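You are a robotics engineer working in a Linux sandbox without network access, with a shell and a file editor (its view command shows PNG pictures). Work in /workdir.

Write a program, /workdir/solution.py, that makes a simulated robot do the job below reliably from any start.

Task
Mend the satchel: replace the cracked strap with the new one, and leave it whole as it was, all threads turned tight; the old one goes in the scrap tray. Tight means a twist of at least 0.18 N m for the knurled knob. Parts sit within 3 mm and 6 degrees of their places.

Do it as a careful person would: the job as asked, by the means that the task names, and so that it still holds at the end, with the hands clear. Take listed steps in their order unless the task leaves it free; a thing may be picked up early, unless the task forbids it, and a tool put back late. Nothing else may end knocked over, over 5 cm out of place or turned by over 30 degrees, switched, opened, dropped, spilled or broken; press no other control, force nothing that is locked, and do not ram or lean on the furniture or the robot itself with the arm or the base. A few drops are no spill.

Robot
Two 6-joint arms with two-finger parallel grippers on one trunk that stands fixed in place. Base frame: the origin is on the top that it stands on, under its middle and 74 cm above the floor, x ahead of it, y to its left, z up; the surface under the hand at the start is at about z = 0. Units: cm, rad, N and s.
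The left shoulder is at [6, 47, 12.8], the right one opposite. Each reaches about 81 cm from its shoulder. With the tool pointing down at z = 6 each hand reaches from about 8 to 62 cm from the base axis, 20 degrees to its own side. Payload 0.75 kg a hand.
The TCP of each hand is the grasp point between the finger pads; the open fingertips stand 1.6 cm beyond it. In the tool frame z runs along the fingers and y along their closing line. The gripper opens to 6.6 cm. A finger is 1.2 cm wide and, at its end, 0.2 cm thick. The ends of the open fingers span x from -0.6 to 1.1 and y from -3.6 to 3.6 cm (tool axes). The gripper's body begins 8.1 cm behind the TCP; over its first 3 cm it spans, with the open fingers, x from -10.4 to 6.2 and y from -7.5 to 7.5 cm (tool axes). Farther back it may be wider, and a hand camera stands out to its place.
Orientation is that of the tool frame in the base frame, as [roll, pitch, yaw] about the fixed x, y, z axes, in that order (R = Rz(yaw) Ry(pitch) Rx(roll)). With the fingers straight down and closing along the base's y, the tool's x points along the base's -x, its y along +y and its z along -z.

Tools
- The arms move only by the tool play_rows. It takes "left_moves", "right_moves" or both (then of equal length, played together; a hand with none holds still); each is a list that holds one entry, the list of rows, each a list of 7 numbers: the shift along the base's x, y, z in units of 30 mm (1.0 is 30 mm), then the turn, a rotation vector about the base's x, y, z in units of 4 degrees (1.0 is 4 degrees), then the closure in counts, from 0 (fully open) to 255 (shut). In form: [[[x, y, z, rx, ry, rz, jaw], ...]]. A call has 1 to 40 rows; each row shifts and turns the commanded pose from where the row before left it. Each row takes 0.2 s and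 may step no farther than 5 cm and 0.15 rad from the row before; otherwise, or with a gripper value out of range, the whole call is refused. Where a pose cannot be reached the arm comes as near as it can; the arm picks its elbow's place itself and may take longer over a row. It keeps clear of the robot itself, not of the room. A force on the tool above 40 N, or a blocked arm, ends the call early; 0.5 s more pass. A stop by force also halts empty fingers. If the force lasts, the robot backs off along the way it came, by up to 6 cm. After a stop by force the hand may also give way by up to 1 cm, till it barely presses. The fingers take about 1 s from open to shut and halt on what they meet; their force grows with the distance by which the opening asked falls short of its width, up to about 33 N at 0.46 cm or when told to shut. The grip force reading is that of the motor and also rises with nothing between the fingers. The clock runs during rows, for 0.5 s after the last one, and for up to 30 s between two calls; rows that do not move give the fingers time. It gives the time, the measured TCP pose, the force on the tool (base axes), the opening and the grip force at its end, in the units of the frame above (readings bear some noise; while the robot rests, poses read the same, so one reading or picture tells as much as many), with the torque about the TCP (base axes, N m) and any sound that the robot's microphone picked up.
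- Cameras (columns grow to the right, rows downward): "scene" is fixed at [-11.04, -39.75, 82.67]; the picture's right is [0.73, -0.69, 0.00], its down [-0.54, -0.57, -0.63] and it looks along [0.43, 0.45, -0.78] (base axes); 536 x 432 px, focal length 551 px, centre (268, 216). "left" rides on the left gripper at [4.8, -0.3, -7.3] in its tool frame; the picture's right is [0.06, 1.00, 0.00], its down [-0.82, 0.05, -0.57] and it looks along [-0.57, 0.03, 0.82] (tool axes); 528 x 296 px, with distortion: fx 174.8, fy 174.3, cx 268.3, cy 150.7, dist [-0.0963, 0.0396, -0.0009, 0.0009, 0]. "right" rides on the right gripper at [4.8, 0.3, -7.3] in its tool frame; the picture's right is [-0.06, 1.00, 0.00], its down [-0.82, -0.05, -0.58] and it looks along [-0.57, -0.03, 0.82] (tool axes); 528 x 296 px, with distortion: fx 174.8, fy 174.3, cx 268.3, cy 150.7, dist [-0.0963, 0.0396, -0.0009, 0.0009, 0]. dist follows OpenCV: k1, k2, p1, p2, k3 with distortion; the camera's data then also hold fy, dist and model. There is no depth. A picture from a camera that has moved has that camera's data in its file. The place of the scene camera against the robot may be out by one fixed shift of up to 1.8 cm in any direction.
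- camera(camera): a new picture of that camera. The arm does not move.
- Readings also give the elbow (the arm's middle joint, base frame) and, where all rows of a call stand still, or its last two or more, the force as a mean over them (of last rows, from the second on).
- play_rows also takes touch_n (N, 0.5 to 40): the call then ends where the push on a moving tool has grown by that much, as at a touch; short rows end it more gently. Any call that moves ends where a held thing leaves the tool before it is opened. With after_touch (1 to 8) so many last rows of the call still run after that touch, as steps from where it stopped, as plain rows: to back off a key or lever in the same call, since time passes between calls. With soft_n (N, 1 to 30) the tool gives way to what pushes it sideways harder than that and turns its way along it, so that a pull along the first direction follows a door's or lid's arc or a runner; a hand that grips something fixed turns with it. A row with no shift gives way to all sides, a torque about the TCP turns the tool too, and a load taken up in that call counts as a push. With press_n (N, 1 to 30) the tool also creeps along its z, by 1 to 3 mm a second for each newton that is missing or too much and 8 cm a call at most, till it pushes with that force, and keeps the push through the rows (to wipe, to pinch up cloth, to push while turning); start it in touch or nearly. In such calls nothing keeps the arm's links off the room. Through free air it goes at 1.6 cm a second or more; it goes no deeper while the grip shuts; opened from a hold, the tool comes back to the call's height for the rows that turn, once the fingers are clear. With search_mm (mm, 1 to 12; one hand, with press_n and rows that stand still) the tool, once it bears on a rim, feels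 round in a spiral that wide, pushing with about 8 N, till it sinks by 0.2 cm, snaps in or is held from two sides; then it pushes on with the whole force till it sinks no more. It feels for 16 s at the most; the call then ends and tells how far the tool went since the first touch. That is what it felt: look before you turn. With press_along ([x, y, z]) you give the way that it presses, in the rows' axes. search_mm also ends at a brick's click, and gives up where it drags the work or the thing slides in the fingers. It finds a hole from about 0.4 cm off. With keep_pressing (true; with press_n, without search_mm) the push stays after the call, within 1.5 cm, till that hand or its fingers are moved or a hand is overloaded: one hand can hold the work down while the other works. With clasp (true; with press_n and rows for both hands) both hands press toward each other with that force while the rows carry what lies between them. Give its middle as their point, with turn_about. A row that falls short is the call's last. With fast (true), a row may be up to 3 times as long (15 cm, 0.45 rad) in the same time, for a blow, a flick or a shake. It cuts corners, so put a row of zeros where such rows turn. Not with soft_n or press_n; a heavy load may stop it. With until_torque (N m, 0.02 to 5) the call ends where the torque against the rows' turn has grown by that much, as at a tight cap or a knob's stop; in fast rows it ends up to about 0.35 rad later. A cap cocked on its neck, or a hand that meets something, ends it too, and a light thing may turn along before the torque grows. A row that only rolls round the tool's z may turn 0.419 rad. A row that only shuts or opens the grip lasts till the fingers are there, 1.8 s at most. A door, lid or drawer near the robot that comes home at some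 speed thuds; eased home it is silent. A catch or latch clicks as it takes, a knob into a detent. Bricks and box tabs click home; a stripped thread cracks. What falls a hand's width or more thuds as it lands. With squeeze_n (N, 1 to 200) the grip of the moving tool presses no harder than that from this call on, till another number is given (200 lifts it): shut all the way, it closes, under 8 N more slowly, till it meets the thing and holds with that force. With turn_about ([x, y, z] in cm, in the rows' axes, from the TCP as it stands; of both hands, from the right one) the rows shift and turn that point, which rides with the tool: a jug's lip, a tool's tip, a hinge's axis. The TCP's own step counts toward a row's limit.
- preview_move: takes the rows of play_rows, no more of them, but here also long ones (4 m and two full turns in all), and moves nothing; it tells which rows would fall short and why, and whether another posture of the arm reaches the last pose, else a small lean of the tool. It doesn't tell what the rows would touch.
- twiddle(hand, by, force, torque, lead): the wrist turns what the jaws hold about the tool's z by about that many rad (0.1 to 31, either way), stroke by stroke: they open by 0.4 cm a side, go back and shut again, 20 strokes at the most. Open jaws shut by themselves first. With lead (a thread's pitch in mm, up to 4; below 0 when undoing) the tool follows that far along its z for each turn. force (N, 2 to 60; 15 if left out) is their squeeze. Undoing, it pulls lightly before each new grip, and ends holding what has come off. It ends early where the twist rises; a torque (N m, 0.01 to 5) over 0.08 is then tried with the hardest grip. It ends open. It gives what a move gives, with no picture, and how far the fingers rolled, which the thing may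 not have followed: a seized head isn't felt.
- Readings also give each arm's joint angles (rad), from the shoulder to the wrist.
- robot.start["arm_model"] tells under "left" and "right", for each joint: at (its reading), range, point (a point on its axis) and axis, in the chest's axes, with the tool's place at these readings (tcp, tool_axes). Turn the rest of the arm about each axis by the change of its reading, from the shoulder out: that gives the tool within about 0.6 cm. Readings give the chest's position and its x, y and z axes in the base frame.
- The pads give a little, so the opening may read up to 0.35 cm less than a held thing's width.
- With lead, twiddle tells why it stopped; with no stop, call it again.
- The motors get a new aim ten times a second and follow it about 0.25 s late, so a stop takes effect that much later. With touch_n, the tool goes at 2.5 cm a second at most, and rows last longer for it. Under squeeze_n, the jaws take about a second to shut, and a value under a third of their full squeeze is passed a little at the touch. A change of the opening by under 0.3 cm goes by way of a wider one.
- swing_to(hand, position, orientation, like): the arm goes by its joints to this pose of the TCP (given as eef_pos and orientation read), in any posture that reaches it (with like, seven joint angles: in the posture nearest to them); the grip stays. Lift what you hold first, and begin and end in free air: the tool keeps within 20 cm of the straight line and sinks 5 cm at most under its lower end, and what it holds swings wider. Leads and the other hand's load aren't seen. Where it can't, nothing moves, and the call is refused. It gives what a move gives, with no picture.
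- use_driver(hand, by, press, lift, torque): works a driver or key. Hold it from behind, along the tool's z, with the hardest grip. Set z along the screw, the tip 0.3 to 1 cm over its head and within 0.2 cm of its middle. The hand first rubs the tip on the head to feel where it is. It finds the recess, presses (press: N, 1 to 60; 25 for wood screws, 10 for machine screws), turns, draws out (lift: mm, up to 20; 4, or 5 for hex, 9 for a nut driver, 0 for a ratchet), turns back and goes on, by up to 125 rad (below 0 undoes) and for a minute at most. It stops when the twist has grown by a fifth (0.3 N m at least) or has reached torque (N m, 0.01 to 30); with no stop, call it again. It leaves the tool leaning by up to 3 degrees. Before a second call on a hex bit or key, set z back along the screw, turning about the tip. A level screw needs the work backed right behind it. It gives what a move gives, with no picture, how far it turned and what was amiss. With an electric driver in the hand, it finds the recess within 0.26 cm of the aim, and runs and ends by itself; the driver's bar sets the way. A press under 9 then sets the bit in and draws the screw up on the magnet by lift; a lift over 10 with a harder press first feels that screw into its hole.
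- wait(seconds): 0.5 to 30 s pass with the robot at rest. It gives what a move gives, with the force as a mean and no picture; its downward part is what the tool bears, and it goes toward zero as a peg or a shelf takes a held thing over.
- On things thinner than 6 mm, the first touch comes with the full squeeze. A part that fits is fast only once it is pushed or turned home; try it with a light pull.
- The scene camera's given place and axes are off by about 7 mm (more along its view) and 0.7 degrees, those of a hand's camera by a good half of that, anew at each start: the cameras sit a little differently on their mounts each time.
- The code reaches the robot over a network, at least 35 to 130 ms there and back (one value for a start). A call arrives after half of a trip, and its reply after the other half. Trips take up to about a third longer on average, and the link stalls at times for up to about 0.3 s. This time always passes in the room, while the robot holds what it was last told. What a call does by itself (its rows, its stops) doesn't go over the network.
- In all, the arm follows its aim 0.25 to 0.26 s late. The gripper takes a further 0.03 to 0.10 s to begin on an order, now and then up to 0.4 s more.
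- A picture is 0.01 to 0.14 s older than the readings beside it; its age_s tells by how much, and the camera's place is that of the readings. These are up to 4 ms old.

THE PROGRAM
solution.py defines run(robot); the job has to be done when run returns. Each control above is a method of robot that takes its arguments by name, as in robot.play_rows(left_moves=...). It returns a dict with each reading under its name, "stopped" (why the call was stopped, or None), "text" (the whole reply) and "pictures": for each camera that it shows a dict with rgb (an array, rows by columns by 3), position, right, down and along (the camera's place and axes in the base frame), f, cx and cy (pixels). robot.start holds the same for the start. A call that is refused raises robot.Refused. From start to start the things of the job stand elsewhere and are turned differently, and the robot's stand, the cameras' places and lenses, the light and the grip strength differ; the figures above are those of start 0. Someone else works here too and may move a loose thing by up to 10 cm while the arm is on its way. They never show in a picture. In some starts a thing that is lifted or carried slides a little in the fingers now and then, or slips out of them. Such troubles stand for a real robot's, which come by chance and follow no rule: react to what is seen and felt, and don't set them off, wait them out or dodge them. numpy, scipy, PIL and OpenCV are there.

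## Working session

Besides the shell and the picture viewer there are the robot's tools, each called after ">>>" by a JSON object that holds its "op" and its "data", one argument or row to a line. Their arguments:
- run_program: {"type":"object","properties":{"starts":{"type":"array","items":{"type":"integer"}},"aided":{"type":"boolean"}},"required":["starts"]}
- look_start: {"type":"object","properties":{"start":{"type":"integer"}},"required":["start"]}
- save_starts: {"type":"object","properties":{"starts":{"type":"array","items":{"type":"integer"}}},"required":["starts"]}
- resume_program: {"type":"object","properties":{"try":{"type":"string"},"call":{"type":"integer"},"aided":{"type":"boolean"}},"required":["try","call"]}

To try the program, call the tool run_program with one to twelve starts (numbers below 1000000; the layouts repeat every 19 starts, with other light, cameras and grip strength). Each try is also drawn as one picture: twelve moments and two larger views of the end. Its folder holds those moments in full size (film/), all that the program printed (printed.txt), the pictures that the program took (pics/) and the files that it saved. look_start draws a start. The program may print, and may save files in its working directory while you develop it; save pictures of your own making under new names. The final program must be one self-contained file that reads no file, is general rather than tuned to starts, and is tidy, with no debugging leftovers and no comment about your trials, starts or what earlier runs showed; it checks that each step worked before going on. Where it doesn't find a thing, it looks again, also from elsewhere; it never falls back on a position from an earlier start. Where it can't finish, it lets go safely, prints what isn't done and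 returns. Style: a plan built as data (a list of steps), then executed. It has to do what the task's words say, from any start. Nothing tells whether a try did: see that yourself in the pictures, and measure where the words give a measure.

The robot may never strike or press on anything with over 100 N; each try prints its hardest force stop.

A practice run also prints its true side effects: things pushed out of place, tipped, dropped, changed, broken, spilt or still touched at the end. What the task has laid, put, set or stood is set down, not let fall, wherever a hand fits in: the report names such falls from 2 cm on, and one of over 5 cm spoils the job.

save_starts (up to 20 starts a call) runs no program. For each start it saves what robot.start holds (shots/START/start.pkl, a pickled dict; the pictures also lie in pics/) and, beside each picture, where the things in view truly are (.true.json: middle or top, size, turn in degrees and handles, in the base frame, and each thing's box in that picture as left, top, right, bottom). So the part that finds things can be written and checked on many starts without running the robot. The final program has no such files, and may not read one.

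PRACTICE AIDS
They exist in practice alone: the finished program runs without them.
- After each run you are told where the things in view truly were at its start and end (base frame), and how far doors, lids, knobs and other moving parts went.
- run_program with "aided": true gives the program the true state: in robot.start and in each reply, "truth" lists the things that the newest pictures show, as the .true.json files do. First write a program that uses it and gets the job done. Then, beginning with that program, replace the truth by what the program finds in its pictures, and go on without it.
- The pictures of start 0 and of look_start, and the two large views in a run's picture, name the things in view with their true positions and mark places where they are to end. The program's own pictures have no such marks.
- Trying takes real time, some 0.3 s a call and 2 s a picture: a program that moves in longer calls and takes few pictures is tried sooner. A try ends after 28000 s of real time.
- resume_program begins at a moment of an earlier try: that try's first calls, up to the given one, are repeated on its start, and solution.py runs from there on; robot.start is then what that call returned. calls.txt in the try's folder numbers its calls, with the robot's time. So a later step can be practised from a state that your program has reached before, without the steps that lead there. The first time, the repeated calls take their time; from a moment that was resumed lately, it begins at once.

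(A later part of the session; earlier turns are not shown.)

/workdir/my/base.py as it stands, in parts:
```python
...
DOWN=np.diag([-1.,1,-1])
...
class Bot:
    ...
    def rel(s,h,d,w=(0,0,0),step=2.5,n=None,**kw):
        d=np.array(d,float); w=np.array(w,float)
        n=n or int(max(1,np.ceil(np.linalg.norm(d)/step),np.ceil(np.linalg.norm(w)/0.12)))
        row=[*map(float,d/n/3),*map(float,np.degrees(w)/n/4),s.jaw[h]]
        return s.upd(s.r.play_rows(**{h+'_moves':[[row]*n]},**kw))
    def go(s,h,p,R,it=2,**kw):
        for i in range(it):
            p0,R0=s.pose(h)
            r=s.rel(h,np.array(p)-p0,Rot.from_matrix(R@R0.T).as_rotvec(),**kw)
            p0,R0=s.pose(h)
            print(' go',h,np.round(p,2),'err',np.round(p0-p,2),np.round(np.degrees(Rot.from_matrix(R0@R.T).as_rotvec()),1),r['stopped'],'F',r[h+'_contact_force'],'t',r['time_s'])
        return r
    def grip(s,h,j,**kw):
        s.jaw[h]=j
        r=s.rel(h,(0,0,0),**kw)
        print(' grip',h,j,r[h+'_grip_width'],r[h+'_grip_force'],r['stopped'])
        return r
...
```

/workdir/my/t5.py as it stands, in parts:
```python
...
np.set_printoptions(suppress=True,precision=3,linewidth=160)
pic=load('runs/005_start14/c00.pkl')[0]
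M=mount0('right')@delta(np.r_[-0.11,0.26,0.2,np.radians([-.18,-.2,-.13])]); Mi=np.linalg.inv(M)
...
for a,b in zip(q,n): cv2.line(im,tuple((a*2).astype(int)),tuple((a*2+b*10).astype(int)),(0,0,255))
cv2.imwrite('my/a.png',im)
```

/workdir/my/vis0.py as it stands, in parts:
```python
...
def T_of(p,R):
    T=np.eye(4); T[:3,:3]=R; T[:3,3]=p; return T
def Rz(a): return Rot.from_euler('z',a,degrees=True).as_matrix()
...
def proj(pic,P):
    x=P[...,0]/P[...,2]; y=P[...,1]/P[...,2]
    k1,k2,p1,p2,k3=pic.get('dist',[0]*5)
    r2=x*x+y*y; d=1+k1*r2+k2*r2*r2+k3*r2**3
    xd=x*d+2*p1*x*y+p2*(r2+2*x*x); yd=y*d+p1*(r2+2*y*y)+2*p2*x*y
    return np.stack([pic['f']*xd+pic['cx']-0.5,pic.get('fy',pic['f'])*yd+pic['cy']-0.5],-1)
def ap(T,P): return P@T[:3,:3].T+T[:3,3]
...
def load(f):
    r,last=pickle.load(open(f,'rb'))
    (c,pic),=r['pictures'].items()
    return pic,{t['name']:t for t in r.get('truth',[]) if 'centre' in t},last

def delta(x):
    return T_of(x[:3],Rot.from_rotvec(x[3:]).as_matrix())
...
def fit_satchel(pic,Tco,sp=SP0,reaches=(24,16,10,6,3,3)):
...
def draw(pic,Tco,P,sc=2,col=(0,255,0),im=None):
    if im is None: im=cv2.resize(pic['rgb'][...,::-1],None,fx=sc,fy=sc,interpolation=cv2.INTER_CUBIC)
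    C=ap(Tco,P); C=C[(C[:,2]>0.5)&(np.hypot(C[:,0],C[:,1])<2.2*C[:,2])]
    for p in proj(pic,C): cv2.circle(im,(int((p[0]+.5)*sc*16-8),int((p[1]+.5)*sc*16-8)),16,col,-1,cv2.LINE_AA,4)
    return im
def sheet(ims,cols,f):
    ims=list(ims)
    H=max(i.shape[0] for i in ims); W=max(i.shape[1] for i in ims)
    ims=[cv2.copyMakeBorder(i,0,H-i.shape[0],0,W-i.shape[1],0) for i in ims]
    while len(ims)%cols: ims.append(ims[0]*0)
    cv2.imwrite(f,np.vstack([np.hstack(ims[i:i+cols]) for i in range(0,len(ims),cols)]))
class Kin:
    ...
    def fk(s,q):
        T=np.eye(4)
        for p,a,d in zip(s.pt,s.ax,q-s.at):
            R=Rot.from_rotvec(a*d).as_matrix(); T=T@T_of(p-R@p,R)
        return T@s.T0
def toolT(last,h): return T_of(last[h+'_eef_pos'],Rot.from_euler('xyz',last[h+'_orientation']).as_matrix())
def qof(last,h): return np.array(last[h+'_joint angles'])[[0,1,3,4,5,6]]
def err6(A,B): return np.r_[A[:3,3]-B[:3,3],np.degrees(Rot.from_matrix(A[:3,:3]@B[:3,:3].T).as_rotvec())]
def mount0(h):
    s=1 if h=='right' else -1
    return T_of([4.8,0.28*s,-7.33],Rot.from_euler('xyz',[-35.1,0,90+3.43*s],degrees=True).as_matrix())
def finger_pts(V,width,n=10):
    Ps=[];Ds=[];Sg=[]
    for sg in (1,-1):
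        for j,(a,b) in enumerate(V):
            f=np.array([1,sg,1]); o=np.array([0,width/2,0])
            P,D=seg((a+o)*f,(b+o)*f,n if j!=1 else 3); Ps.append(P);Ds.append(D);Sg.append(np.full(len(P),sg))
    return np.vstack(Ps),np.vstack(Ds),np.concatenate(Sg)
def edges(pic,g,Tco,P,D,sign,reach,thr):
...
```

>>> {"op": "run_program", "data": {
  "starts": [5,16,14],
  "aided": true
}}

```text
start 5: the program ran to its end; ended at 65 s after 70 calls; force stops 0; side effects: none; picture: runs/008_start5/film.png
truly, at the start (base frame, cm): leather satchel middle [29.7, -1.2, 3.6], turned -86.0 degrees; new strap middle [22.3, -29.0, 1.4], turned 18.0 degrees; knurled knob middle [26.7, -1.4, 7.2], turned -86.0 degrees; cracked strap middle [24.1, -1.6, 6.6], turned -86.0 degrees; scrap tray top [20.7, 24.0, 0.4], turned -91.0 degrees; strap rest middle [29.1, -27.1, 0.9], turned -73.0 degrees; leaflet middle [53.9, -5.2, 13.3], turned -90.0 degrees; scrap tray middle [20.7, 24.0, 1.3], turned -91.0 degrees
truly, at the end (base frame, cm): leather satchel middle [29.7, -1.2, 3.6], turned -86.0 degrees; new strap middle [22.3, -29.0, 1.4], turned 18.0 degrees; knurled knob middle [26.7, -1.4, 7.2], turned -86.0 degrees; cracked strap middle [24.1, -1.6, 6.6], turned -86.0 degrees; scrap tray top [20.7, 24.0, 0.4], turned -91.0 degrees; strap rest middle [29.1, -27.1, 0.9], turned -73.0 degrees; leaflet middle [53.9, -5.2, 13.3], turned -90.0 degrees; scrap tray middle [20.7, 24.0, 1.3], turned -91.0 degrees
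-4.4 16.2] err [-0.22  0.34  0.09] [ 0.6  1.  -0.3] None F [-0.2, -1.1, -0.6] t 15.0
 go right [26.7 -4.4 16.2] err [ 0.04  0.1  -0.12] [ 0.1  0.8 -0.2] None F [0.8, 2.0, 1.2] t 16.9
 go right [26.7 -4.4 16.2] err [ 0.17 -0.05 -0.33] [-0.1  0.5 -0.1] None F [1.4, 2.1, 0.1] t 18.7
 go right [26.7 -4.4 16.2] err [ 0.2  -0.37 -0.29] [-1.4 -0.3  0.8] None F [0.0, 0.1, 0.1] t 21.1
 go right [26.7 -4.4 16.2] err [-0.07 -0.07  0.4 ] [-1.5 -1.3 -0.3] None F [-1.0, -2.5, -0.7] t 23.6
 go right [26.7 -4.4 16.2] err [-0.16  0.4   0.39] [-0.2 -1.   0.5] None F [0.1, 1.5, 1.5] t 25.4
 go right [26.7 -4.4 16.2] err [-0.06  0.11 -0.2 ] [-0.5 -0.5  0.2] None F [0.5, 0.1, 0.5] t 27.3
 go right [26.7 -4.4 16.2] err [ 0.    0.06 -0.26] [-0.4 -0.1  0. ] None F [0.9, 3.5, 0.8] t 28.4
 go right [26.7 -4.4 16.2] err [-0.05 -0.18 -0.34] [-0.7  0.9 -1. ] None F [-1.0, 0.9, -0.8] t 30.2
 go right [26.7 -4.4 19.2] err [-0.06 -0.12  0.54] [ 0.3  1.9 -0.1] None F [-2.0, -3.3, -1.5] t 32.6
 go right [ 32 -28  22] err [0.11 0.3  0.15] [ 0.8  0.6 -0.1] None F [1.5, 1.7, 0.7] t 35.2
 go left [30 28 20] err [ 0.26 -0.03  0.06] [-0.1  0.2 -0.4] None F [2.2, -2.4, 0.5] t 36.2
 grip left 0 6.59 0.0 None
 grip left 40 5.6 0.1 None
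 grip left 80 4.5 0.1 None
 grip left 120 3.5 0.0 None
 grip left 160 2.5 0.0 None
 grip left 0 6.58 0.1 None
 go left [26.7  1.6 16.2] err [-0.21  0.24 -0.26] [ 0.5 -0.4 -0.3] None F [-1.3, 3.6, -1.3] t 45.3
 go left [26.7  1.6 16.2] err [-0.17 -0.23  0.08] [ 0.1 -0.  -0.2] None F [-2.2, 4.9, -1.1] t 46.1
 go left [26.7  1.6 16.2] err [ 0.2  -0.09  0.09] [ 0.5 -1.  -0.3] None F [-1.6, 3.2, -1.5] t 48.0
 go left [26.7  1.6 16.2] err [ 0.13 -0.09 -0.19] [ 0.6 -0.7  0.5] None F [1.1, -2.7, 0.6] t 49.8
 go left [26.7  1.6 16.2] err [-0.11 -0.07 -0.47] [ 0.6  0.1 -0.5] None F [1.7, -3.7, 0.6] t 50.8
 go left [26.7  1.6 16.2] err [-0.08  0.11 -0.39] [0.6 1.1 1. ] None F [-0.3, 1.2, -1.3] t 52.5
 go left [26.7  1.6 16.2] err [0.06 0.15 0.63] [-0.2  2.4  0. ] None F [-0.7, 2.2, -0.3] t 55.0
 go left [26.7  1.6 16.2] err [ 0.49 -0.03  0.3 ] [-0.7  1.2  0.6] None F [0.5, -2.0, 1.3] t 56.8
 go left [26.7  1.6 16.2] err [-0.11 -0.06 -0.14] [ 0.1  1.2 -0.1] None F [0.3, -1.8, 0.9] t 58.6
 go left [26.7  1.6 16.2] err [-0.04 -0.09 -0.49] [ 0.   0.8 -0.3] None F [3.0, -3.4, 0.6] t 60.6
 go left [26.7  1.6 16.2] err [-0.02  0.32 -0.29] [ 1.9 -0.8 -0.8] None F [-0.2, 1.0, -1.4] t 63.0
 go left [26.7  1.6 19.2] err [-0.12 -0.03  0.88] [ 0.9 -1.7 -0. ] None F [-2.0, 4.6, -1.5] t 65.4

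start 16: the program ran to its end; ended at 67 s after 70 calls; force stops 0; side effects: none; picture: runs/008_start16/film.png
truly, at the start (base frame, cm): leather satchel middle [25.0, -1.4, 3.6], turned -91.0 degrees; new strap middle [26.9, -24.9, 1.4], turned 113.0 degrees; knurled knob middle [22.0, -1.4, 7.2], turned -91.0 degrees; cracked strap middle [19.4, -1.3, 6.6], turned -91.0 degrees; scrap tray top [16.7, 22.5, 0.4], turned -97.0 degrees; leaflet middle [53.5, 1.2, 13.3], turned -89.0 degrees; strap rest middle [21.9, -21.0, 0.9], turned -90.0 degrees; scrap tray middle [16.7, 22.5, 1.3], turned -97.0 degrees
truly, at the end (base frame, cm): leather satchel middle [25.0, -1.4, 3.6], turned -91.0 degrees; new strap middle [26.9, -24.9, 1.4], turned 113.0 degrees; knurled knob middle [22.0, -1.4, 7.2], turned -91.0 degrees; cracked strap middle [19.4, -1.3, 6.6], turned -91.0 degrees; scrap tray top [16.7, 22.5, 0.4], turned -97.0 degrees; strap rest middle [21.9, -21.0, 0.9], turned -90.0 degrees; scrap tray middle [16.7, 22.5, 1.3], turned -97.0 degrees; leaflet middle [53.5, 1.2, 13.3], turned -89.0 degrees
4 16.2] err [-0.07  0.09 -0.01] [-0.1  0.6 -0.8] None F [-0.5, -2.2, -0.4] t 15.5
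 go right [22.  -4.4 16.2] err [-0.16  0.08  0.  ] [-0.2  0.8  0.6] None F [0.0, -1.1, -1.5] t 17.4
 go right [22.  -4.4 16.2] err [-0.25  0.04  0.01] [-0.4  1.3  0.3] None F [-2.2, -2.9, -1.6] t 19.2
 go right [22.  -4.4 16.2] err [ 0.41 -0.07  0.03] [-1.  -0.9  0.1] None F [-0.1, -2.2, -0.6] t 21.7
 go right [22.  -4.4 16.2] err [-0.14  0.02  0.07] [-1.4 -0.8  0.2] None F [-2.7, -3.7, -1.8] t 24.1
 go right [22.  -4.4 16.2] err [-0.03  0.42  0.02] [-0.4 -1.   0.2] None F [1.4, 2.3, 1.6] t 26.0
 go right [22.  -4.4 16.2] err [-0.05  0.07 -0.48] [-1.  -0.5  0.3] None F [1.4, 3.1, 1.0] t 27.8
 go right [22.  -4.4 16.2] err [-0.02 -0.03 -0.14] [-0.3 -0.3 -0.2] None F [0.8, 3.4, 0.7] t 28.9
 go right [22.  -4.4 16.2] err [-0.16 -0.12 -0.02] [-0.1  0.8 -0.7] None F [-0.5, 0.6, -1.1] t 30.6
 go right [22.  -4.4 19.2] err [ 0.07 -0.2   0.68] [-0.1  2.2 -0.1] None F [-1.9, -3.7, -1.5] t 33.0
 go right [ 32 -28  22] err [0.24 0.37 0.18] [ 0.6  0.3 -0.1] None F [1.9, 2.3, 1.6] t 35.8
 go left [30 28 20] err [0.26 0.13 0.01] [-0.1 -0.1  0.2] None F [2.6, -1.8, 0.9] t 36.8
 grip left 0 6.61 0.2 None
 grip left 40 5.6 0.0 None
 grip left 80 4.49 0.0 None
 grip left 120 3.51 0.1 None
 grip left 160 2.49 0.0 None
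 grip left 0 6.55 0.1 None
 go left [22.   1.6 16.2] err [ 0.08  0.35 -0.2 ] [ 0.4 -0.7 -0.2] None F [-1.4, 4.3, -1.1] t 46.1
 go left [22.   1.6 16.2] err [ 0.05 -0.13  0.02] [-0.2 -0.3 -0.1] None F [-2.2, 4.0, -0.8] t 46.9
 go left [22.   1.6 16.2] err [ 0.08 -0.07  0.  ] [ 0.8 -0.4  0.1] None F [-0.2, 0.5, 0.2] t 48.8
 go left [22.   1.6 16.2] err [ 0.11 -0.21 -0.09] [ 0.4 -0.9 -0.3] None F [1.2, -2.9, 0.4] t 50.6
 go left [22.   1.6 16.2] err [-0.26 -0.19 -0.45] [ 0.5  0.  -0.2] None F [0.9, -3.5, 0.9] t 51.7
 go left [22.   1.6 16.2] err [-0.22  0.02 -0.36] [0.4 1.1 0.7] None F [0.8, -3.2, -0.7] t 53.3
 go left [22.   1.6 16.2] err [-0.16  0.2   0.28] [ 0.3  1.9 -0.2] None F [-0.8, 0.5, -1.7] t 55.9
 go left [22.   1.6 16.2] err [0.14 0.07 0.35] [-0.2  1.5  0.3] None F [0.2, 0.6, -1.1] t 57.7
 go left [22.   1.6 16.2] err [ 0.18 -0.11  0.28] [-0.8  1.3  0.2] None F [0.8, -1.3, 0.6] t 59.6
 go left [22.   1.6 16.2] err [ 0.38  0.22 -0.02] [0.2 0.6 0.4] None F [0.0, 1.2, 0.1] t 61.4
 go left [22.   1.6 16.2] err [-0.13  0.13 -0.17] [ 1.  -0.6 -0.9] None F [-0.4, 2.2, -1.2] t 64.1
 go left [22.   1.6 19.2] err [-0.01  0.03  0.05] [ 1.5 -0.9 -0.3] None F [-1.9, 4.2, -1.1] t 66.5

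start 14: the program ran to its end; ended at 68 s after 70 calls; force stops 0; side effects: none; picture: runs/008_start14/film.png
truly, at the start (base frame, cm): leather satchel middle [24.2, -0.8, 3.6], turned -75.0 degrees; new strap middle [36.5, -32.4, 0.6], turned -76.0 degrees; knurled knob middle [21.3, -1.6, 7.2], turned -75.0 degrees; cracked strap middle [18.8, -2.3, 6.6], turned -75.0 degrees; scrap tray top [43.4, 27.5, 0.4], turned -75.0 degrees; scrap tray middle [43.4, 27.5, 1.3], turned -75.0 degrees; strap rest middle [38.2, -25.5, 0.9], turned -85.0 degrees; leaflet middle [60.7, -5.4, 13.3], turned -84.0 degrees
truly, at the end (base frame, cm): leather satchel middle [24.2, -0.8, 3.6], turned -75.0 degrees; new strap middle [36.5, -32.4, 0.6], turned -76.0 degrees; knurled knob middle [21.3, -1.6, 7.2], turned -75.0 degrees; cracked strap middle [18.8, -2.3, 6.6], turned -75.0 degrees; scrap tray top [43.4, 27.5, 0.4], turned -75.0 degrees; strap rest middle [38.2, -25.5, 0.9], turned -85.0 degrees; leaflet middle [60.7, -5.4, 13.3], turned -84.0 degrees; scrap tray middle [43.4, 27.5, 1.3], turned -75.0 degrees
3 -4.6 16.2] err [-0.29  0.09  0.02] [-0.4  0.9 -0.8] None F [-1.1, -2.2, -1.1] t 15.8
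 go right [21.3 -4.6 16.2] err [-0.06  0.06  0.11] [-0.1  1.2  0.4] None F [-1.7, -3.4, -0.8] t 17.7
 go right [21.3 -4.6 16.2] err [0.11 0.32 0.08] [ 0.6  1.1 -0.1] None F [-0.6, 0.6, 1.7] t 19.5
 go right [21.3 -4.6 16.2] err [ 0.31 -0.17 -0.23] [-1.2 -0.6  0.5] None F [1.3, 1.5, 0.0] t 22.0
 go right [21.3 -4.6 16.2] err [ 0.06 -0.08 -0.25] [-1.1 -0.6 -0. ] None F [1.7, 1.8, -0.6] t 24.7
 go right [21.3 -4.6 16.2] err [-0.04 -0.04 -0.2 ] [-1.1 -0.6  0.2] None F [0.6, 1.1, -0.9] t 26.6
 go right [21.3 -4.6 16.2] err [ 0.05 -0.03 -0.19] [-1.1 -0.9 -0.2] None F [0.3, 0.7, -1.7] t 28.5
 go right [21.3 -4.6 16.2] err [ 0.01  0.08 -0.02] [-0.6 -0.9  0. ] None F [0.7, 2.1, -0.7] t 29.6
 go right [21.3 -4.6 16.2] err [-0.34  0.12  0.15] [ 0.3  1.3 -0.8] None F [-0.3, 1.0, -0.5] t 31.3
 go right [21.3 -4.6 19.2] err [-0.03 -0.11  0.42] [-0.1  2.1  0.1] None F [-1.8, -3.6, -1.9] t 33.8
 go right [ 32 -28  22] err [0.41 0.36 0.43] [1.  0.5 0. ] None F [2.2, 1.2, 1.4] t 36.6
 go left [30 28 20] err [ 0.3  -0.01  0.1 ] [-0.2 -0.1 -0.1] None F [3.0, -1.2, 1.7] t 37.6
 grip left 0 6.6 0.2 None
 grip left 40 5.6 0.0 None
 grip left 80 4.5 0.1 None
 grip left 120 3.5 0.1 None
 grip left 160 2.5 0.1 None
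 grip left 0 6.58 0.0 None
 go left [21.3  1.4 16.2] err [-0.04  0.44 -0.37] [ 0.5 -0.2  0.1] None F [-0.4, 3.5, -1.7] t 47.1
 go left [21.3  1.4 16.2] err [ 0.07 -0.07  0.06] [ 0.3 -0.3  0.1] None F [-1.2, 4.9, -1.0] t 47.9
 go left [21.3  1.4 16.2] err [-0.08 -0.17  0.06] [ 0.4 -0.6 -0.3] None F [-1.0, 3.5, -1.1] t 49.8
 go left [21.3  1.4 16.2] err [ 0.04 -0.19  0.02] [ 0.4 -0.9 -0.3] None F [-0.9, 0.2, 0.0] t 51.7
 go left [21.3  1.4 16.2] err [-0.22 -0.16 -0.38] [ 0.4 -0.2  0. ] None F [0.7, -2.8, 1.1] t 53.0
 go left [21.3  1.4 16.2] err [-0.01  0.13 -0.44] [0.6 0.9 0.8] None F [0.1, -0.8, -1.2] t 54.7
 go left [21.3  1.4 16.2] err [-0.16  0.18  0.23] [ 0.6  2.2 -0.3] None F [-1.0, 2.0, -1.7] t 57.1
 go left [21.3  1.4 16.2] err [ 0.18 -0.21  0.34] [-0.7  1.3  0.4] None F [1.3, -1.5, 0.9] t 59.1
 go left [21.3  1.4 16.2] err [ 0.37  0.06 -0.06] [-0.   0.8  0.1] None F [1.2, -3.0, 0.6] t 61.0
 go left [21.3  1.4 16.2] err [ 0.1  -0.03 -0.06] [0.  0.8 0.2] None F [0.6, -2.5, 0.5] t 62.8
 go left [21.3  1.4 16.2] err [-0.24  0.15 -0.09] [ 1.3 -0.6 -1.1] None F [-1.3, 1.6, -0.8] t 65.3
 go left [21.3  1.4 19.2] err [-0.01 -0.01  0.31] [ 1.1 -1.3 -0.2] None F [-1.0, 4.1, -0.7] t 67.8
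```

```bash
cd /workdir; sed -i '1a import builtins\ndef print(*a,**k):\n    with open("log.txt","a") as f: builtins.print(*a,file=f,**k)' my/base.py
cat > my/t6.py <<'E'
import sys; sys.path.insert(0,'my')
from vis0 import *
np.set_printoptions(suppress=True,precision=2,linewidth=160)
data=pickle.load(open('my/cal2.pkl','rb'))
out={}
for s in [5,14,16]:
  st=pickle.load(open(f'shots/{s}/start.pkl','rb'))
  for h in ['right','left']:
    K=Kin(st,h); D=[d for d in data if d['s']==s and d['h']==h]; M=mount0(h); To0=D[0]['To']
    for d in D:
        d['Tco'],d['ok'],d['q'],d['n'],_=fit_satchel(d['pic'],d['Tco'],reaches=(3,3))
    def cam(x,last):
        q=qof(last,h); return K.fk(q+x[:6])@np.linalg.inv(K.fk(q))@toolT(last,h)@M@delta(x[6:12])
    def sat(x): return To0@T_of([x[12],x[13],0],Rz(x[14]))
    def f(x):
        o=[err6(cam(x,d['last']),sat(x)@np.linalg.inv(d['Tco']))*[10,10,10,6,6,6] for d in D]
        return np.r_[np.concatenate(o),x[:6]/0.04,x[6:9]/0.5,x[9:12]/0.005,x[12:14]/0.05,x[14]/0.3]
    x=least_squares(f,np.zeros(15)).x
    for i in range(10):
        pic,T,last=load(f'runs/008_start{s}/r{h}{i}.pkl')
        Tco,ok,q,n,rms=fit_satchel(pic,np.linalg.inv(cam(x,last))@sat(x),reaches=(8,5,3,3))
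        if ok.sum()>55: D.append(dict(s=s,h=h,pic=pic,last=last,Tco=Tco,ok=ok,q=q,n=n))
    r=least_squares(f,x,loss='soft_l1'); x=r.x
    print(s,h,len(D),'dq deg',np.degrees(r.x[:6]),'mount',r.x[6:9],np.degrees(r.x[9:12]),r.x[12:], 'tool',(M@delta(x[6:12]))[:3,3]-M[:3,3])
    e=r.fun[:6*len(D)].reshape(-1,6)/[10,10,10,6,6,6]
    print('   resid rms',np.sqrt((e**2).mean(0)),'sd',np.sqrt(np.diag(np.linalg.inv(r.jac.T@r.jac)))[6:9])
    if s==5 and h=='right': print(e)
    out[s,h]=x
pickle.dump(out,open('my/kin.pkl','wb'))
E
python3 my/t6.py
```

```text
5 right 21 dq deg [ 0.23  1.55 -1.13 -3.64  3.94  1.05] mount [0.26 0.37 0.03] [-0.47 -0.27 -0.15] [-0.05 -0.14 -1.14] tool [-0.34  0.24 -0.19]
   resid rms [0.08 0.18 0.1  0.16 0.28 0.07] sd [0.05 0.07 0.1 ]
[[-0.   -0.06  0.02  0.13 -0.07  0.07]
 [ 0.01  0.12  0.02 -0.07  0.09 -0.16]
 [-0.   -0.03 -0.09 -0.    0.05 -0.04]
 [-0.08  0.04  0.03  0.   -0.06 -0.06]
 [-0.08  0.05  0.08  0.03 -0.05  0.02]
 [-0.13  0.06  0.07 -0.05 -0.1   0.03]
 [ 0.02 -0.02  0.03  0.35 -0.13  0.05]
 [-0.11  0.07  0.03 -0.03 -0.08 -0.05]
 [ 0.02 -0.02 -0.13 -0.05 -0.04  0.06]
 [ 0.08 -0.05 -0.19 -0.09  0.17  0.18]
 [ 0.03 -0.61 -0.12  0.05  0.03  0.04]
 [ 0.04 -0.01 -0.11 -0.12 -0.05  0.06]
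 [ 0.01  0.02  0.07  0.    0.04 -0.05]
 [ 0.02 -0.08 -0.02  0.11 -0.13 -0.04]
 [-0.05  0.1  -0.02 -0.16 -0.01 -0.01]
 [-0.05  0.02 -0.01 -0.08  0.03 -0.05]
 [-0.02 -0.02  0.01 -0.05  0.05 -0.05]
 [ 0.02 -0.05 -0.01 -0.02 -0.01 -0.1 ]
 [-0.01 -0.01 -0.02  0.01  0.    0.03]
 [ 0.28 -0.52  0.34  0.56  1.22  0.09]
 [-0.05 -0.06 -0.01  0.13 -0.04 -0.  ]]
5 left 22 dq deg [ 0.28 -0.29  0.24  0.09 -0.08 -0.01] mount [ 0.1  -0.05  0.52] [-0.24 -0.02 -0.02] [ 0.01 -0.01 -0.47] tool [-0.26  0.11  0.46]
   resid rms [0.04 0.08 0.03 0.17 0.07 0.05] sd [0.04 0.06 0.1 ]
14 right 19 dq deg [-0.91 -0.17  0.34  1.17  1.9  -0.19] mount [-0.13  0.24  0.28] [-0.13 -0.3  -0.17] [-0.    0.01 -0.14] tool [-0.35 -0.15  0.09]
   resid rms [0.03 0.03 0.02 0.07 0.06 0.09] sd [0.06 0.07 0.1 ]
14 left 21 dq deg [-0.44 -0.16 -0.13  1.72  0.53 -3.89] mount [ 0.42 -0.32  0.54] [ 0.43 -0.39 -0.15] [-0.01  0.    0.19] tool [-0.02  0.42  0.63]
   resid rms [0.03 0.1  0.02 0.07 0.11 0.07] sd [0.05 0.06 0.1 ]
16 right 22 dq deg [ 0.95  0.09  0.28 -1.2  -0.74  1.42] mount [ 0.34 -0.74 -0.9 ] [ 0.06 -0.02  0.  ] [0.01 0.01 0.72] tool [ 1.1   0.41 -0.31]
   resid rms [0.03 0.12 0.02 0.07 0.06 0.07] sd [0.05 0.05 0.09]
16 left 20 dq deg [ 0.31  0.83 -0.81 -1.92  1.91  0.64] mount [ 0.01 -0.05  1.08] [-0.05  0.35  0.17] [-0.02  0.04  0.29] tool [-0.57  0.05  0.91]
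   resid rms [0.03 0.15 0.04 0.08 0.08 0.07] sd [0.04 0.06 0.1 ]
```

```bash
cd /workdir; cat > my/t7.py <<'E'
import sys; sys.path.insert(0,'my')
from vis0 import *
from scipy.sparse import lil_matrix
np.set_printoptions(suppress=True,precision=2,linewidth=160)
kin=pickle.load(open('my/kin.pkl','rb'))
pic=load('runs/005_start14/c00.pkl')[0]
M=mount0('right')@delta(kin[14,'right'][6:12]); Mi=np.linalg.inv(M)
pairs=dict(A=((210.5,114),(333.5,107.5)),B=((213.5,128),(331,124)),C=((167,272),(392,273)),D=((78,157),(485,140)),E=((174,161),(376,153)),F=((130,195),(426,186)),G=((70,205),(495,192)),H=((56,227),(520,221)),I=((111,260),(457,256)))
X={}
for k,(l,r) in pairs.items():
    con=(lambda p:p[1]-3.35) if k in 'ABC' else (lambda p:p[0]-1.0)
    s=least_squares(lambda p:np.r_[proj(pic,ap(Mi,p*[1,-1,1]))-l,proj(pic,ap(Mi,p))-r,con(p)*100],[0,3.5,0]); X[k]=s.x-[0,3.3,0]; print(k,X[k],s.fun)
def tr(a,b,m=0.08): return (X[a]+(X[b]-X[a])*m,X[b]+(X[a]-X[b])*m)
V=np.array([tr('D','A'),tr('A','B',0.2),tr('B','C'),tr('E','F',.15),tr('F','G'),tr('H','I')])
items=[]
for s in [5,14,16]:
    for h in ['right','left']:
        for j in [0,40,80,120]:
            pic,T,last=load(f'runs/008_start{s}/g{h}{j}.pkl'); items.append(dict(key=(s,h),pic=pic,w=round(last[h+'_grip_width'],1),h=h))
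keys=sorted({i['key'] for i in items}); xs={k:kin[k][6:12].copy() for k in keys}
for it,reach in enumerate([10,6,3,2]):
    for d in items:
        P,D,sg=finger_pts(V,d['w']); g=d['pic']['rgb'].max(2).astype(np.float32)
        d['q'],d['n'],d['ok']=edges(d['pic'],g,np.linalg.inv(mount0(d['h'])@delta(xs[d['key']])),P,D,sg*1.0,reach,0.45)
    def f(x):
        Vv=V+x[:36].reshape(6,2,3); o=[]
        for d in items:
            P=finger_pts(Vv,d['w'])[0]; j=keys.index(d['key'])
            o.append(((proj(d['pic'],ap(np.linalg.inv(mount0(d['h'])@delta(x[36+6*j:42+6*j])),P[d['ok']]))-d['q'][d['ok']])*d['n'][d['ok']]).sum(1))
        return np.r_[np.concatenate(o),x[:36]*1.0,np.concatenate([(x[36+6*j:42+6*j]-kin[k][6:12])*[3,3,3,60,60,60] for j,k in enumerate(keys)])]
    r=least_squares(f,np.r_[np.zeros(36),np.concatenate([xs[k] for k in keys])],loss='soft_l1',f_scale=0.5,max_nfev=25)
    V=V+r.x[:36].reshape(6,2,3)
    for j,k in enumerate(keys): xs[k]=r.x[36+6*j:42+6*j]
    print('median res',np.median(np.abs(r.fun)))
print(V.reshape(6,6))
for k in keys:
    print(k,'finger',xs[k][:3],np.degrees(xs[k][3:]),'kin',kin[k][6:9],np.degrees(kin[k][9:12]),'tip diff',(mount0(k[1])@delta(xs[k])@np.linalg.inv(mount0(k[1])@delta(kin[k][6:12])))[:3,3])
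np.save('my/V1.npy',V)
sheet([draw(d['pic'],np.linalg.inv(mount0(d['h'])@delta(xs[d['key']])),finger_pts(V,d['w'])[0],1) for d in items[::3]],3,'my/a.png')
E
python3 my/t7.py
```

```text
A [0.81 0.05 1.65] [-0.69  0.12 -0.72 -0.05  0.01]
B [-0.1   0.05  1.6 ] [-0.15  1.01 -0.25 -0.97  0.  ]
C [-1.37  0.05 -5.35] [-0.55  2.43 -0.57 -2.21  0.01]
D [ 1.    4.1  -2.29] [ 1.14  0.95  0.75 -0.87  0.02]
E [ 1.    0.07 -2.75] [-1.72  0.53 -1.62 -0.45 -0.04]
F [ 1.    0.67 -4.25] [-1.28  0.94 -1.14 -0.83 -0.03]
G [ 1.    2.07 -4.51] [ 2.77  0.22  1.94 -0.3   0.08]
H [ 1.    1.71 -5.17] [ 1.55  2.34  1.01 -2.07  0.05]
I [ 1.   -0.05 -5.88] [-3.43  1.01 -2.7  -0.73 -0.13]
median res 0.1931268730863671
median res 0.15496529922943836
median res 0.15439092889121575
median res 0.12809206937623252
[[ 1.34  1.52 -1.16  0.94  0.25  1.22]
 [ 0.61 -0.    1.54  0.23 -0.02  1.5 ]
 [-0.32  0.05  0.93 -1.58  0.41 -2.29]
 [-0.28  1.66 -4.81  0.2   1.04 -3.6 ]
 [ 1.75  0.97 -4.96  1.81  0.96 -5.03]
 [ 2.52  0.69 -5.56 -0.96  1.08 -5.48]]
(5, 'left') finger [0.07 0.01 0.41] [-0.19  0.17 -0.13] kin [ 0.1  -0.05  0.52] [-0.24 -0.02 -0.02] tip diff [ 0.02 -0.   -0.12]
(5, 'right') finger [0.28 0.29 0.19] [-0.39 -0.39 -0.22] kin [0.26 0.37 0.03] [-0.47 -0.27 -0.15] tip diff [-0.01 -0.01  0.18]
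(14, 'left') finger [ 0.38 -0.27  0.45] [ 0.5  -0.18 -0.41] kin [ 0.42 -0.32  0.54] [ 0.43 -0.39 -0.15] tip diff [ 0.01 -0.01 -0.1 ]
(14, 'right') finger [-0.17  0.29  0.23] [-0.01 -0.15 -0.45] kin [-0.13  0.24  0.28] [-0.13 -0.3  -0.17] tip diff [ 0.   -0.02 -0.06]
(16, 'left') finger [ 0.01 -0.12  1.16] [-0.05  0.47  0.38] kin [ 0.01 -0.05  1.08] [-0.05  0.35  0.17] tip diff [0.   0.01 0.11]
(16, 'right') finger [ 0.53 -0.83 -0.93] [-0.7  -1.13 -0.06] kin [ 0.34 -0.74 -0.9 ] [ 0.06 -0.02  0.  ] tip diff [-0.    0.   -0.06]
```

View /workdir/my/a.png

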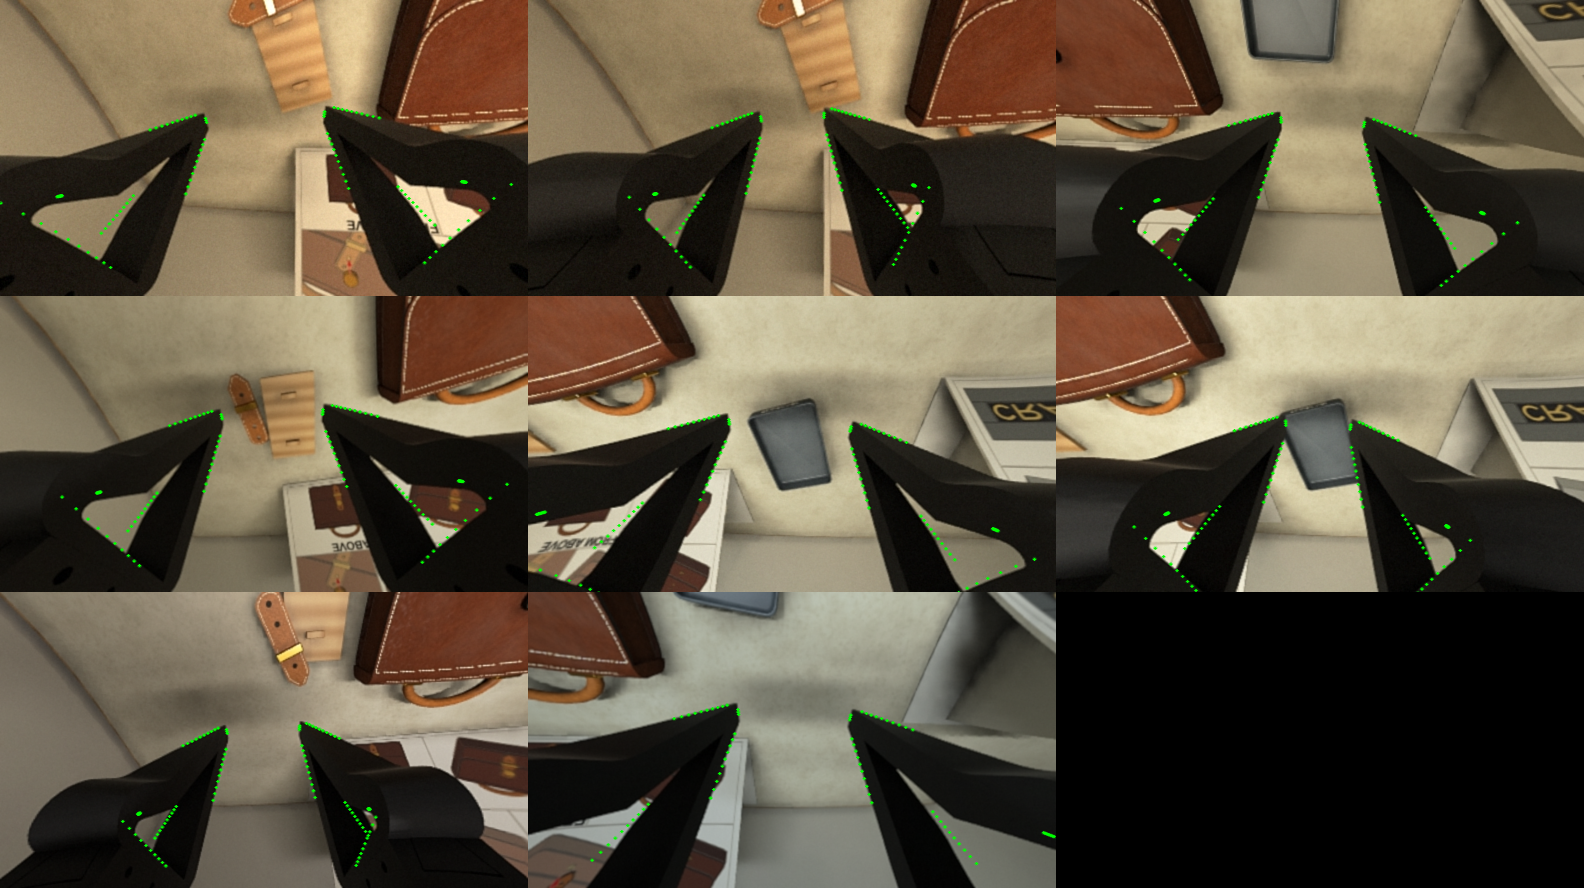

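```bash
cd /workdir; cat > my/e5.py <<'E'
def run(robot):
    b=Bot(robot)
    k=np.array(b.truth['knurled knob']['centre'])
    b.go('left',[32,28,22],DOWN,it=1)
    rec=[]
    def m(d,w=(0,0,0),n=None):
        r=b.rel('right',d,w,n=n); rec.append((d,w,{k:v for k,v in r.items() if k.startswith('right') or k=='time_s'}))
    b.go('right',k+[0,0,12],DOWN,it=1)
    m((0,0,0)); m((0,0,-7))
    for i in range(5): m((0,0,0))
    for ax in range(3):
        for sg,n in ((1,6),(-1,10),(1,4)):
            for i in range(n): m(np.eye(3)[ax]*0.1*sg)
    for ax in range(3):
        for sg,n in ((1,4),(-1,8),(1,4)):
            for i in range(n): m((0,0,0),np.eye(3)[ax]*0.005*sg)
    rng=np.random.default_rng(0)
    for i in range(60):
        s=rng.choice([0.05,0.2,0.6]); m(rng.normal(0,s,3)*[1,1,.6],rng.normal(0,s*0.015,3))
    pickle.dump((rec,robot.start),open('rec.pkl','wb'))
E
cat my/base.py my/e5.py > solution.py
```

```text
(no output)
```

>>> {"op": "run_program", "data": {
  "starts": [5],
  "aided": true
}}

```text
start 5: the program ran to its end; ended at 139 s after 177 calls; force stops 0; side effects: none; picture: runs/009_start5/film.png
truly, at the start (base frame, cm): leather satchel middle [29.7, -1.2, 3.6], turned -86.0 degrees; new strap middle [22.3, -29.0, 1.4], turned 18.0 degrees; knurled knob middle [26.7, -1.4, 7.2], turned -86.0 degrees; cracked strap middle [24.1, -1.6, 6.6], turned -86.0 degrees; scrap tray top [20.7, 24.0, 0.4], turned -91.0 degrees; strap rest middle [29.1, -27.1, 0.9], turned -73.0 degrees; leaflet middle [53.9, -5.2, 13.3], turned -90.0 degrees; scrap tray middle [20.7, 24.0, 1.3], turned -91.0 degrees
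truly, at the end (base frame, cm): leather satchel middle [29.7, -1.2, 3.6], turned -86.0 degrees; new strap middle [22.3, -29.0, 1.4], turned 18.0 degrees; knurled knob middle [26.7, -1.4, 7.2], turned -86.0 degrees; cracked strap middle [24.1, -1.6, 6.6], turned -86.0 degrees; scrap tray top [20.7, 24.0, 0.4], turned -91.0 degrees; scrap tray middle [20.7, 24.0, 1.3], turned -91.0 degrees; strap rest middle [29.1, -27.1, 0.9], turned -73.0 degrees; leaflet middle [53.9, -5.2, 13.3], turned -90.0 degrees; leaflet middle [29.9, 65.5, 13.3], turned -90.0 degrees
```

```bash
cd /workdir; cat > my/t8.py <<'E'
import sys,glob; sys.path.insert(0,'my')
from vis0 import *
np.set_printoptions(suppress=True,precision=2,linewidth=160)
rec,st=pickle.load(open(sorted(glob.glob('runs/*/rec.pkl'))[-1],'rb'))
K=Kin(st,'right'); T0=toolT(rec[0][2],'right'); C=T0.copy(); q0=qof(rec[0][2],'right')
for i,(d,w,r) in enumerate(rec[:67]):
    C=T_of(C[:3,3]+d,Rot.from_rotvec(w).as_matrix()@C[:3,:3])
    qc=least_squares(lambda q:err6(K.fk(q),C),q0).x
    print(i,r['time_s'],np.array(d),err6(toolT(r,'right'),C),np.round((qof(r,'right')-qc)*1000).astype(int),r['right_contact_force'])
E
python3 my/t8.py
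```

```text
0 4.5 [0 0 0] [0. 0. 0. 0. 0. 0.] [ 0  0  1  1 -1 -1] [-1.5, -4.1, -2.1]
1 5.6 [ 0  0 -7] [0.02 0.12 0.06 0.11 0.   0.  ] [ 0  2 -7  1  1  0] [1.7, 1.9, 1.3]
2 6.4 [0 0 0] [ 0.03  0.12 -0.02  0.11 -0.11  0.  ] [ 0  2 -3  1 -1  0] [1.6, 2.5, 0.6]
3 7.2 [0 0 0] [ 0.02  0.11 -0.03  0.11  0.    0.  ] [ 0  2 -3  1 -1  0] [0.6, 1.9, 1.5]
4 7.9 [0 0 0] [ 0.02  0.11 -0.04  0.11  0.    0.  ] [ 0  2 -3  1 -1  0] [1.7, 1.7, 1.1]
5 8.7 [0 0 0] [ 0.01  0.1  -0.05  0.11  0.    0.  ] [ 0  2 -1  1 -1  0] [1.3, 1.7, 0.8]
6 9.4 [0 0 0] [ 0.01  0.1  -0.05  0.11  0.    0.  ] [ 0  2 -1  1 -1  0] [0.6, 1.8, 0.8]
7 10.2 [0.1 0.  0. ] [-0.09  0.09 -0.06  0.11  0.    0.  ] [ 2  1  2  1 -4  2] [-0.6, -0.1, -0.7]
8 11.0 [0.1 0.  0. ] [-0.19  0.08 -0.06  0.11  0.   -0.06] [ 4 -1  4  1 -5  4] [-0.8, -0.4, 0.5]
9 11.7 [0.1 0.  0. ] [-0.29  0.08 -0.06  0.11  0.   -0.06] [ 6 -3  7  1 -6  6] [-0.6, -1.1, -0.8]
10 12.5 [0.1 0.  0. ] [-0.38  0.08 -0.06  0.11  0.   -0.06] [ 8 -4 10  1 -7  8] [-0.5, -1.4, 0.0]
11 13.2 [0.1 0.  0. ] [-0.42  0.02 -0.06  0.11  0.   -0.06] [ 8 -6 13  1 -8 10] [-0.3, -1.8, -0.2]
12 14.0 [0.1 0.  0. ] [-0.48  0.03 -0.07 -0.   -0.06 -0.18] [ 9 -7 14  1 -8 11] [-2.0, -3.6, -0.4]
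13 14.8 [-0.1 -0.  -0. ] [-0.34  0.05 -0.05 -0.   -0.06 -0.18] [ 6 -5  9  1 -4 10] [-0.3, -1.8, -0.8]
14 15.5 [-0.1 -0.  -0. ] [-0.24  0.06 -0.05 -0.   -0.06 -0.18] [ 4 -3  6  1 -3  8] [-0.8, -1.4, -1.1]
15 16.3 [-0.1 -0.  -0. ] [-0.13  0.07 -0.05 -0.   -0.06 -0.18] [ 2 -2  3  1 -2  6] [-1.5, -1.2, -0.1]
16 17.0 [-0.1 -0.  -0. ] [-0.03  0.07 -0.05 -0.   -0.06 -0.18] [ 0  2 -2  1 -1  4] [1.3, 0.6, 0.5]
17 17.8 [-0.1 -0.  -0. ] [ 0.06  0.11 -0.07  0.23 -0.11 -0.18] [-2  4 -4  1 -4  2] [1.6, 1.7, 0.3]
18 18.6 [-0.1 -0.  -0. ] [ 0.16  0.12 -0.09  0.23 -0.11 -0.18] [-2  5 -5  1 -3  0] [1.3, 2.3, 1.2]
19 19.3 [-0.1 -0.  -0. ] [ 0.25  0.1  -0.21 -0.   -0.06 -0.18] [-3  7 -4  1 -2 -1] [1.1, 2.3, 1.1]
20 20.1 [-0.1 -0.  -0. ] [ 0.32  0.09 -0.24 -0.   -0.06 -0.18] [-5  8 -6 -1 -2 -1] [1.3, 1.9, 0.5]
21 20.9 [-0.1 -0.  -0. ] [ 0.28  0.08 -0.29 -0.   -0.06 -0.18] [-5 10 -8 -1 -1 -1] [1.3, 2.6, 0.8]
22 21.6 [-0.1 -0.  -0. ] [ 0.36  0.09 -0.34 -0.11 -0.06 -0.18] [-5 12 -7 -1 -2 -2] [2.0, 2.6, -0.2]
23 22.4 [0.1 0.  0. ] [ 0.24  0.08 -0.34 -0.11 -0.06 -0.18] [-3 10 -4 -1 -3  0] [2.3, 2.8, -0.1]
24 23.1 [0.1 0.  0. ] [ 0.14  0.07 -0.35 -0.11 -0.06 -0.18] [-1  6 -1 -1 -4  2] [1.5, 2.4, 0.7]
25 23.9 [0.1 0.  0. ] [ 0.03  0.06 -0.35 -0.11 -0.06 -0.18] [ 1  5  3 -1 -5  4] [-0.6, 0.8, -0.3]
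26 24.6 [0.1 0.  0. ] [-0.07  0.06 -0.35 -0.11 -0.06 -0.18] [ 2  3  6 -1 -6  5] [-0.2, 0.1, 0.4]
27 25.4 [0.  0.1 0. ] [-0.1  -0.11 -0.35 -0.29  0.06 -0.18] [ 2  0 12 -1 -6  5] [-1.4, -2.6, -1.4]
28 26.2 [0.  0.1 0. ] [-0.09 -0.17 -0.23 -0.17 -0.06 -0.18] [ 1 -4 12 -1 -8  4] [-1.7, -2.8, -1.3]
29 26.9 [0.  0.1 0. ] [-0.03 -0.18 -0.14 -0.    0.   -0.18] [ 0 -5 15 -1 -8  3] [-1.4, -5.2, -0.8]
30 27.7 [0.  0.1 0. ] [ 0.03 -0.14 -0.13 -0.    0.   -0.18] [-1 -5 14 -1 -9  2] [-2.3, -3.5, -0.5]
31 28.5 [0.  0.1 0. ] [ 0.03 -0.22 -0.12 -0.   -0.11 -0.18] [-2 -9 18 -1 -9  1] [-1.3, -4.2, -1.4]
32 29.3 [0.  0.1 0. ] [ 0.06 -0.31 -0.09 -0.   -0.11 -0.18] [ -2 -11  19  -1 -11   1] [-1.2, -3.7, -0.9]
33 30.0 [-0.  -0.1 -0. ] [ 0.07 -0.19 -0.08 -0.   -0.11 -0.18] [-2 -6 13 -1 -8  1] [-1.5, -4.8, 0.0]
34 30.8 [-0.  -0.1 -0. ] [ 0.07 -0.07 -0.08  0.11 -0.11 -0.18] [-1 -2  5 -1 -6  2] [-0.9, -2.2, 0.3]
35 31.5 [-0.  -0.1 -0. ] [ 0.07  0.1  -0.1   0.18 -0.17 -0.18] [ 0  2 -1 -1 -4  3] [0.4, 1.3, 0.6]
36 32.3 [-0.  -0.1 -0. ] [ 0.02  0.09 -0.3  -0.    0.   -0.18] [ 1  5  0 -1 -6  4] [1.1, 3.3, 0.5]
37 33.0 [-0.  -0.1 -0. ] [ 0.02  0.18 -0.31 -0.    0.   -0.18] [ 2  9 -6 -1 -3  5] [0.9, 2.4, 1.0]
38 33.8 [-0.  -0.1 -0. ] [ 0.01  0.26 -0.35 -0.11  0.   -0.18] [  2  12 -10  -1  -3   5] [1.4, 2.7, -0.2]
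39 34.6 [-0.  -0.1 -0. ] [-0.08  0.21 -0.66 -0.4   0.06 -0.18] [ 3 16 -4 -1 -4  6] [1.5, 4.1, 0.0]
40 35.3 [-0.  -0.1 -0. ] [-0.09  0.24 -0.82 -0.57  0.17 -0.18] [ 4 19 -5 -1 -3  7] [1.2, 4.2, 0.3]
41 36.1 [-0.  -0.1 -0. ] [-0.16  0.25 -0.76 -0.57  0.17 -0.18] [ 5 20 -7 -1 -1  8] [1.8, 4.5, 0.7]
42 36.9 [-0.  -0.1 -0. ] [-0.17  0.24 -0.81 -0.69  0.17 -0.18] [ 6 19 -4 -1 -3  9] [1.4, 4.1, 0.2]
43 37.6 [0.  0.1 0. ] [-0.16  0.13 -0.81 -0.57  0.17 -0.18] [ 5 16  2 -1 -6  8] [0.5, 1.9, 0.3]
44 38.4 [0.  0.1 0. ] [-0.18 -0.01 -0.8  -0.69  0.29 -0.18] [ 4 10  8 -1 -6  7] [-0.2, 0.0, -0.4]
45 39.2 [0.  0.1 0. ] [-0.18 -0.11 -0.78 -0.69  0.29 -0.18] [ 3  7 14 -1 -9  6] [-0.9, 0.6, -1.3]
46 39.9 [0.  0.1 0. ] [-0.16 -0.14 -0.67 -0.57  0.17 -0.18] [ 2  3 16 -1 -8  5] [-0.6, -3.1, -0.9]
47 40.7 [0.  0.  0.1] [-0.18 -0.17 -0.69 -0.69  0.17 -0.18] [ 2  4 16 -1 -7  5] [-1.1, -2.4, -1.0]
48 41.4 [0.  0.  0.1] [-0.18 -0.17 -0.74 -0.69  0.29 -0.18] [ 2  4 18 -1 -9  5] [-1.5, -1.7, -1.3]
49 42.2 [0.  0.  0.1] [-0.13 -0.13 -0.63 -0.57  0.17 -0.18] [ 2  5 14 -1 -6  5] [-1.1, -0.9, -1.2]
50 43.0 [0.  0.  0.1] [-0.13 -0.12 -0.71 -0.57  0.17 -0.18] [ 2  5 16 -1 -9  5] [-0.9, -1.9, -1.5]
51 43.7 [0.  0.  0.1] [-0.14 -0.1  -0.71 -0.57  0.17 -0.18] [ 2  6 15 -1 -7  5] [-1.5, -1.0, -0.8]
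52 44.5 [0.  0.  0.1] [-0.13 -0.08 -0.62 -0.57  0.17 -0.18] [ 2  6 10 -1 -5  6] [-0.4, -2.7, -1.6]
53 45.3 [-0.  -0.  -0.1] [-0.13 -0.07 -0.5  -0.57  0.17 -0.18] [ 2  6  8 -1 -2  5] [-0.1, -1.3, -0.1]
54 46.0 [-0.  -0.  -0.1] [-0.12 -0.06 -0.39 -0.46  0.17 -0.18] [ 2  5  5 -1 -1  5] [-0.6, -1.3, -1.5]
55 46.8 [-0.  -0.  -0.1] [-0.08  0.05 -0.29 -0.17 -0.06 -0.18] [ 2  5  1 -1 -1  5] [0.4, 0.5, -0.3]
56 47.6 [-0.  -0.  -0.1] [-0.07  0.08 -0.19 -0.17 -0.06 -0.18] [ 2  4 -2 -1  0  5] [0.7, -0.7, 0.9]
57 48.3 [-0.  -0.  -0.1] [-0.03  0.15 -0.09  0.11 -0.17 -0.18] [ 2  4 -4 -1 -2  5] [0.3, 2.9, 0.7]
58 49.1 [-0.  -0.  -0.1] [-0.03  0.15  0.    0.11 -0.17 -0.18] [ 2  3 -7 -1  1  5] [0.9, 0.9, 0.0]
59 49.9 [-0.  -0.  -0.1] [-0.02  0.14 -0.1   0.18 -0.17 -0.18] [ 2  3 -3 -1 -5  5] [0.7, 2.2, 1.2]
60 50.6 [-0.  -0.  -0.1] [-0.03  0.15 -0.11  0.11 -0.17 -0.18] [ 2  2 -1 -1 -5  5] [0.9, 1.3, 0.0]
61 51.4 [-0.  -0.  -0.1] [-0.03  0.14 -0.02  0.11 -0.17 -0.18] [ 2  2 -3 -1 -2  5] [-0.1, 2.2, 1.7]
62 52.1 [-0.  -0.  -0.1] [-0.05  0.1  -0.05  0.11 -0.17 -0.18] [ 2  1 -1 -1 -3  5] [1.0, 2.0, 0.8]
63 52.9 [0.  0.  0.1] [-0.06  0.08 -0.16  0.11 -0.17 -0.18] [ 2  2  2 -1 -6  5] [-0.8, 0.5, -0.3]
64 53.8 [0.  0.  0.1] [-0.07  0.04 -0.26 -0.11  0.   -0.18] [ 2  2  4 -1 -5  5] [-0.2, -1.4, -0.6]
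65 54.5 [0.  0.  0.1] [-0.1  -0.01 -0.35 -0.29  0.11 -0.18] [ 2  3  6 -1 -5  5] [-0.2, -2.3, -0.7]
66 55.3 [0.  0.  0.1] [-0.12 -0.06 -0.44 -0.4   0.11 -0.18] [ 2  3  9 -1 -6  5] [-1.3, -2.3, 0.0]
```

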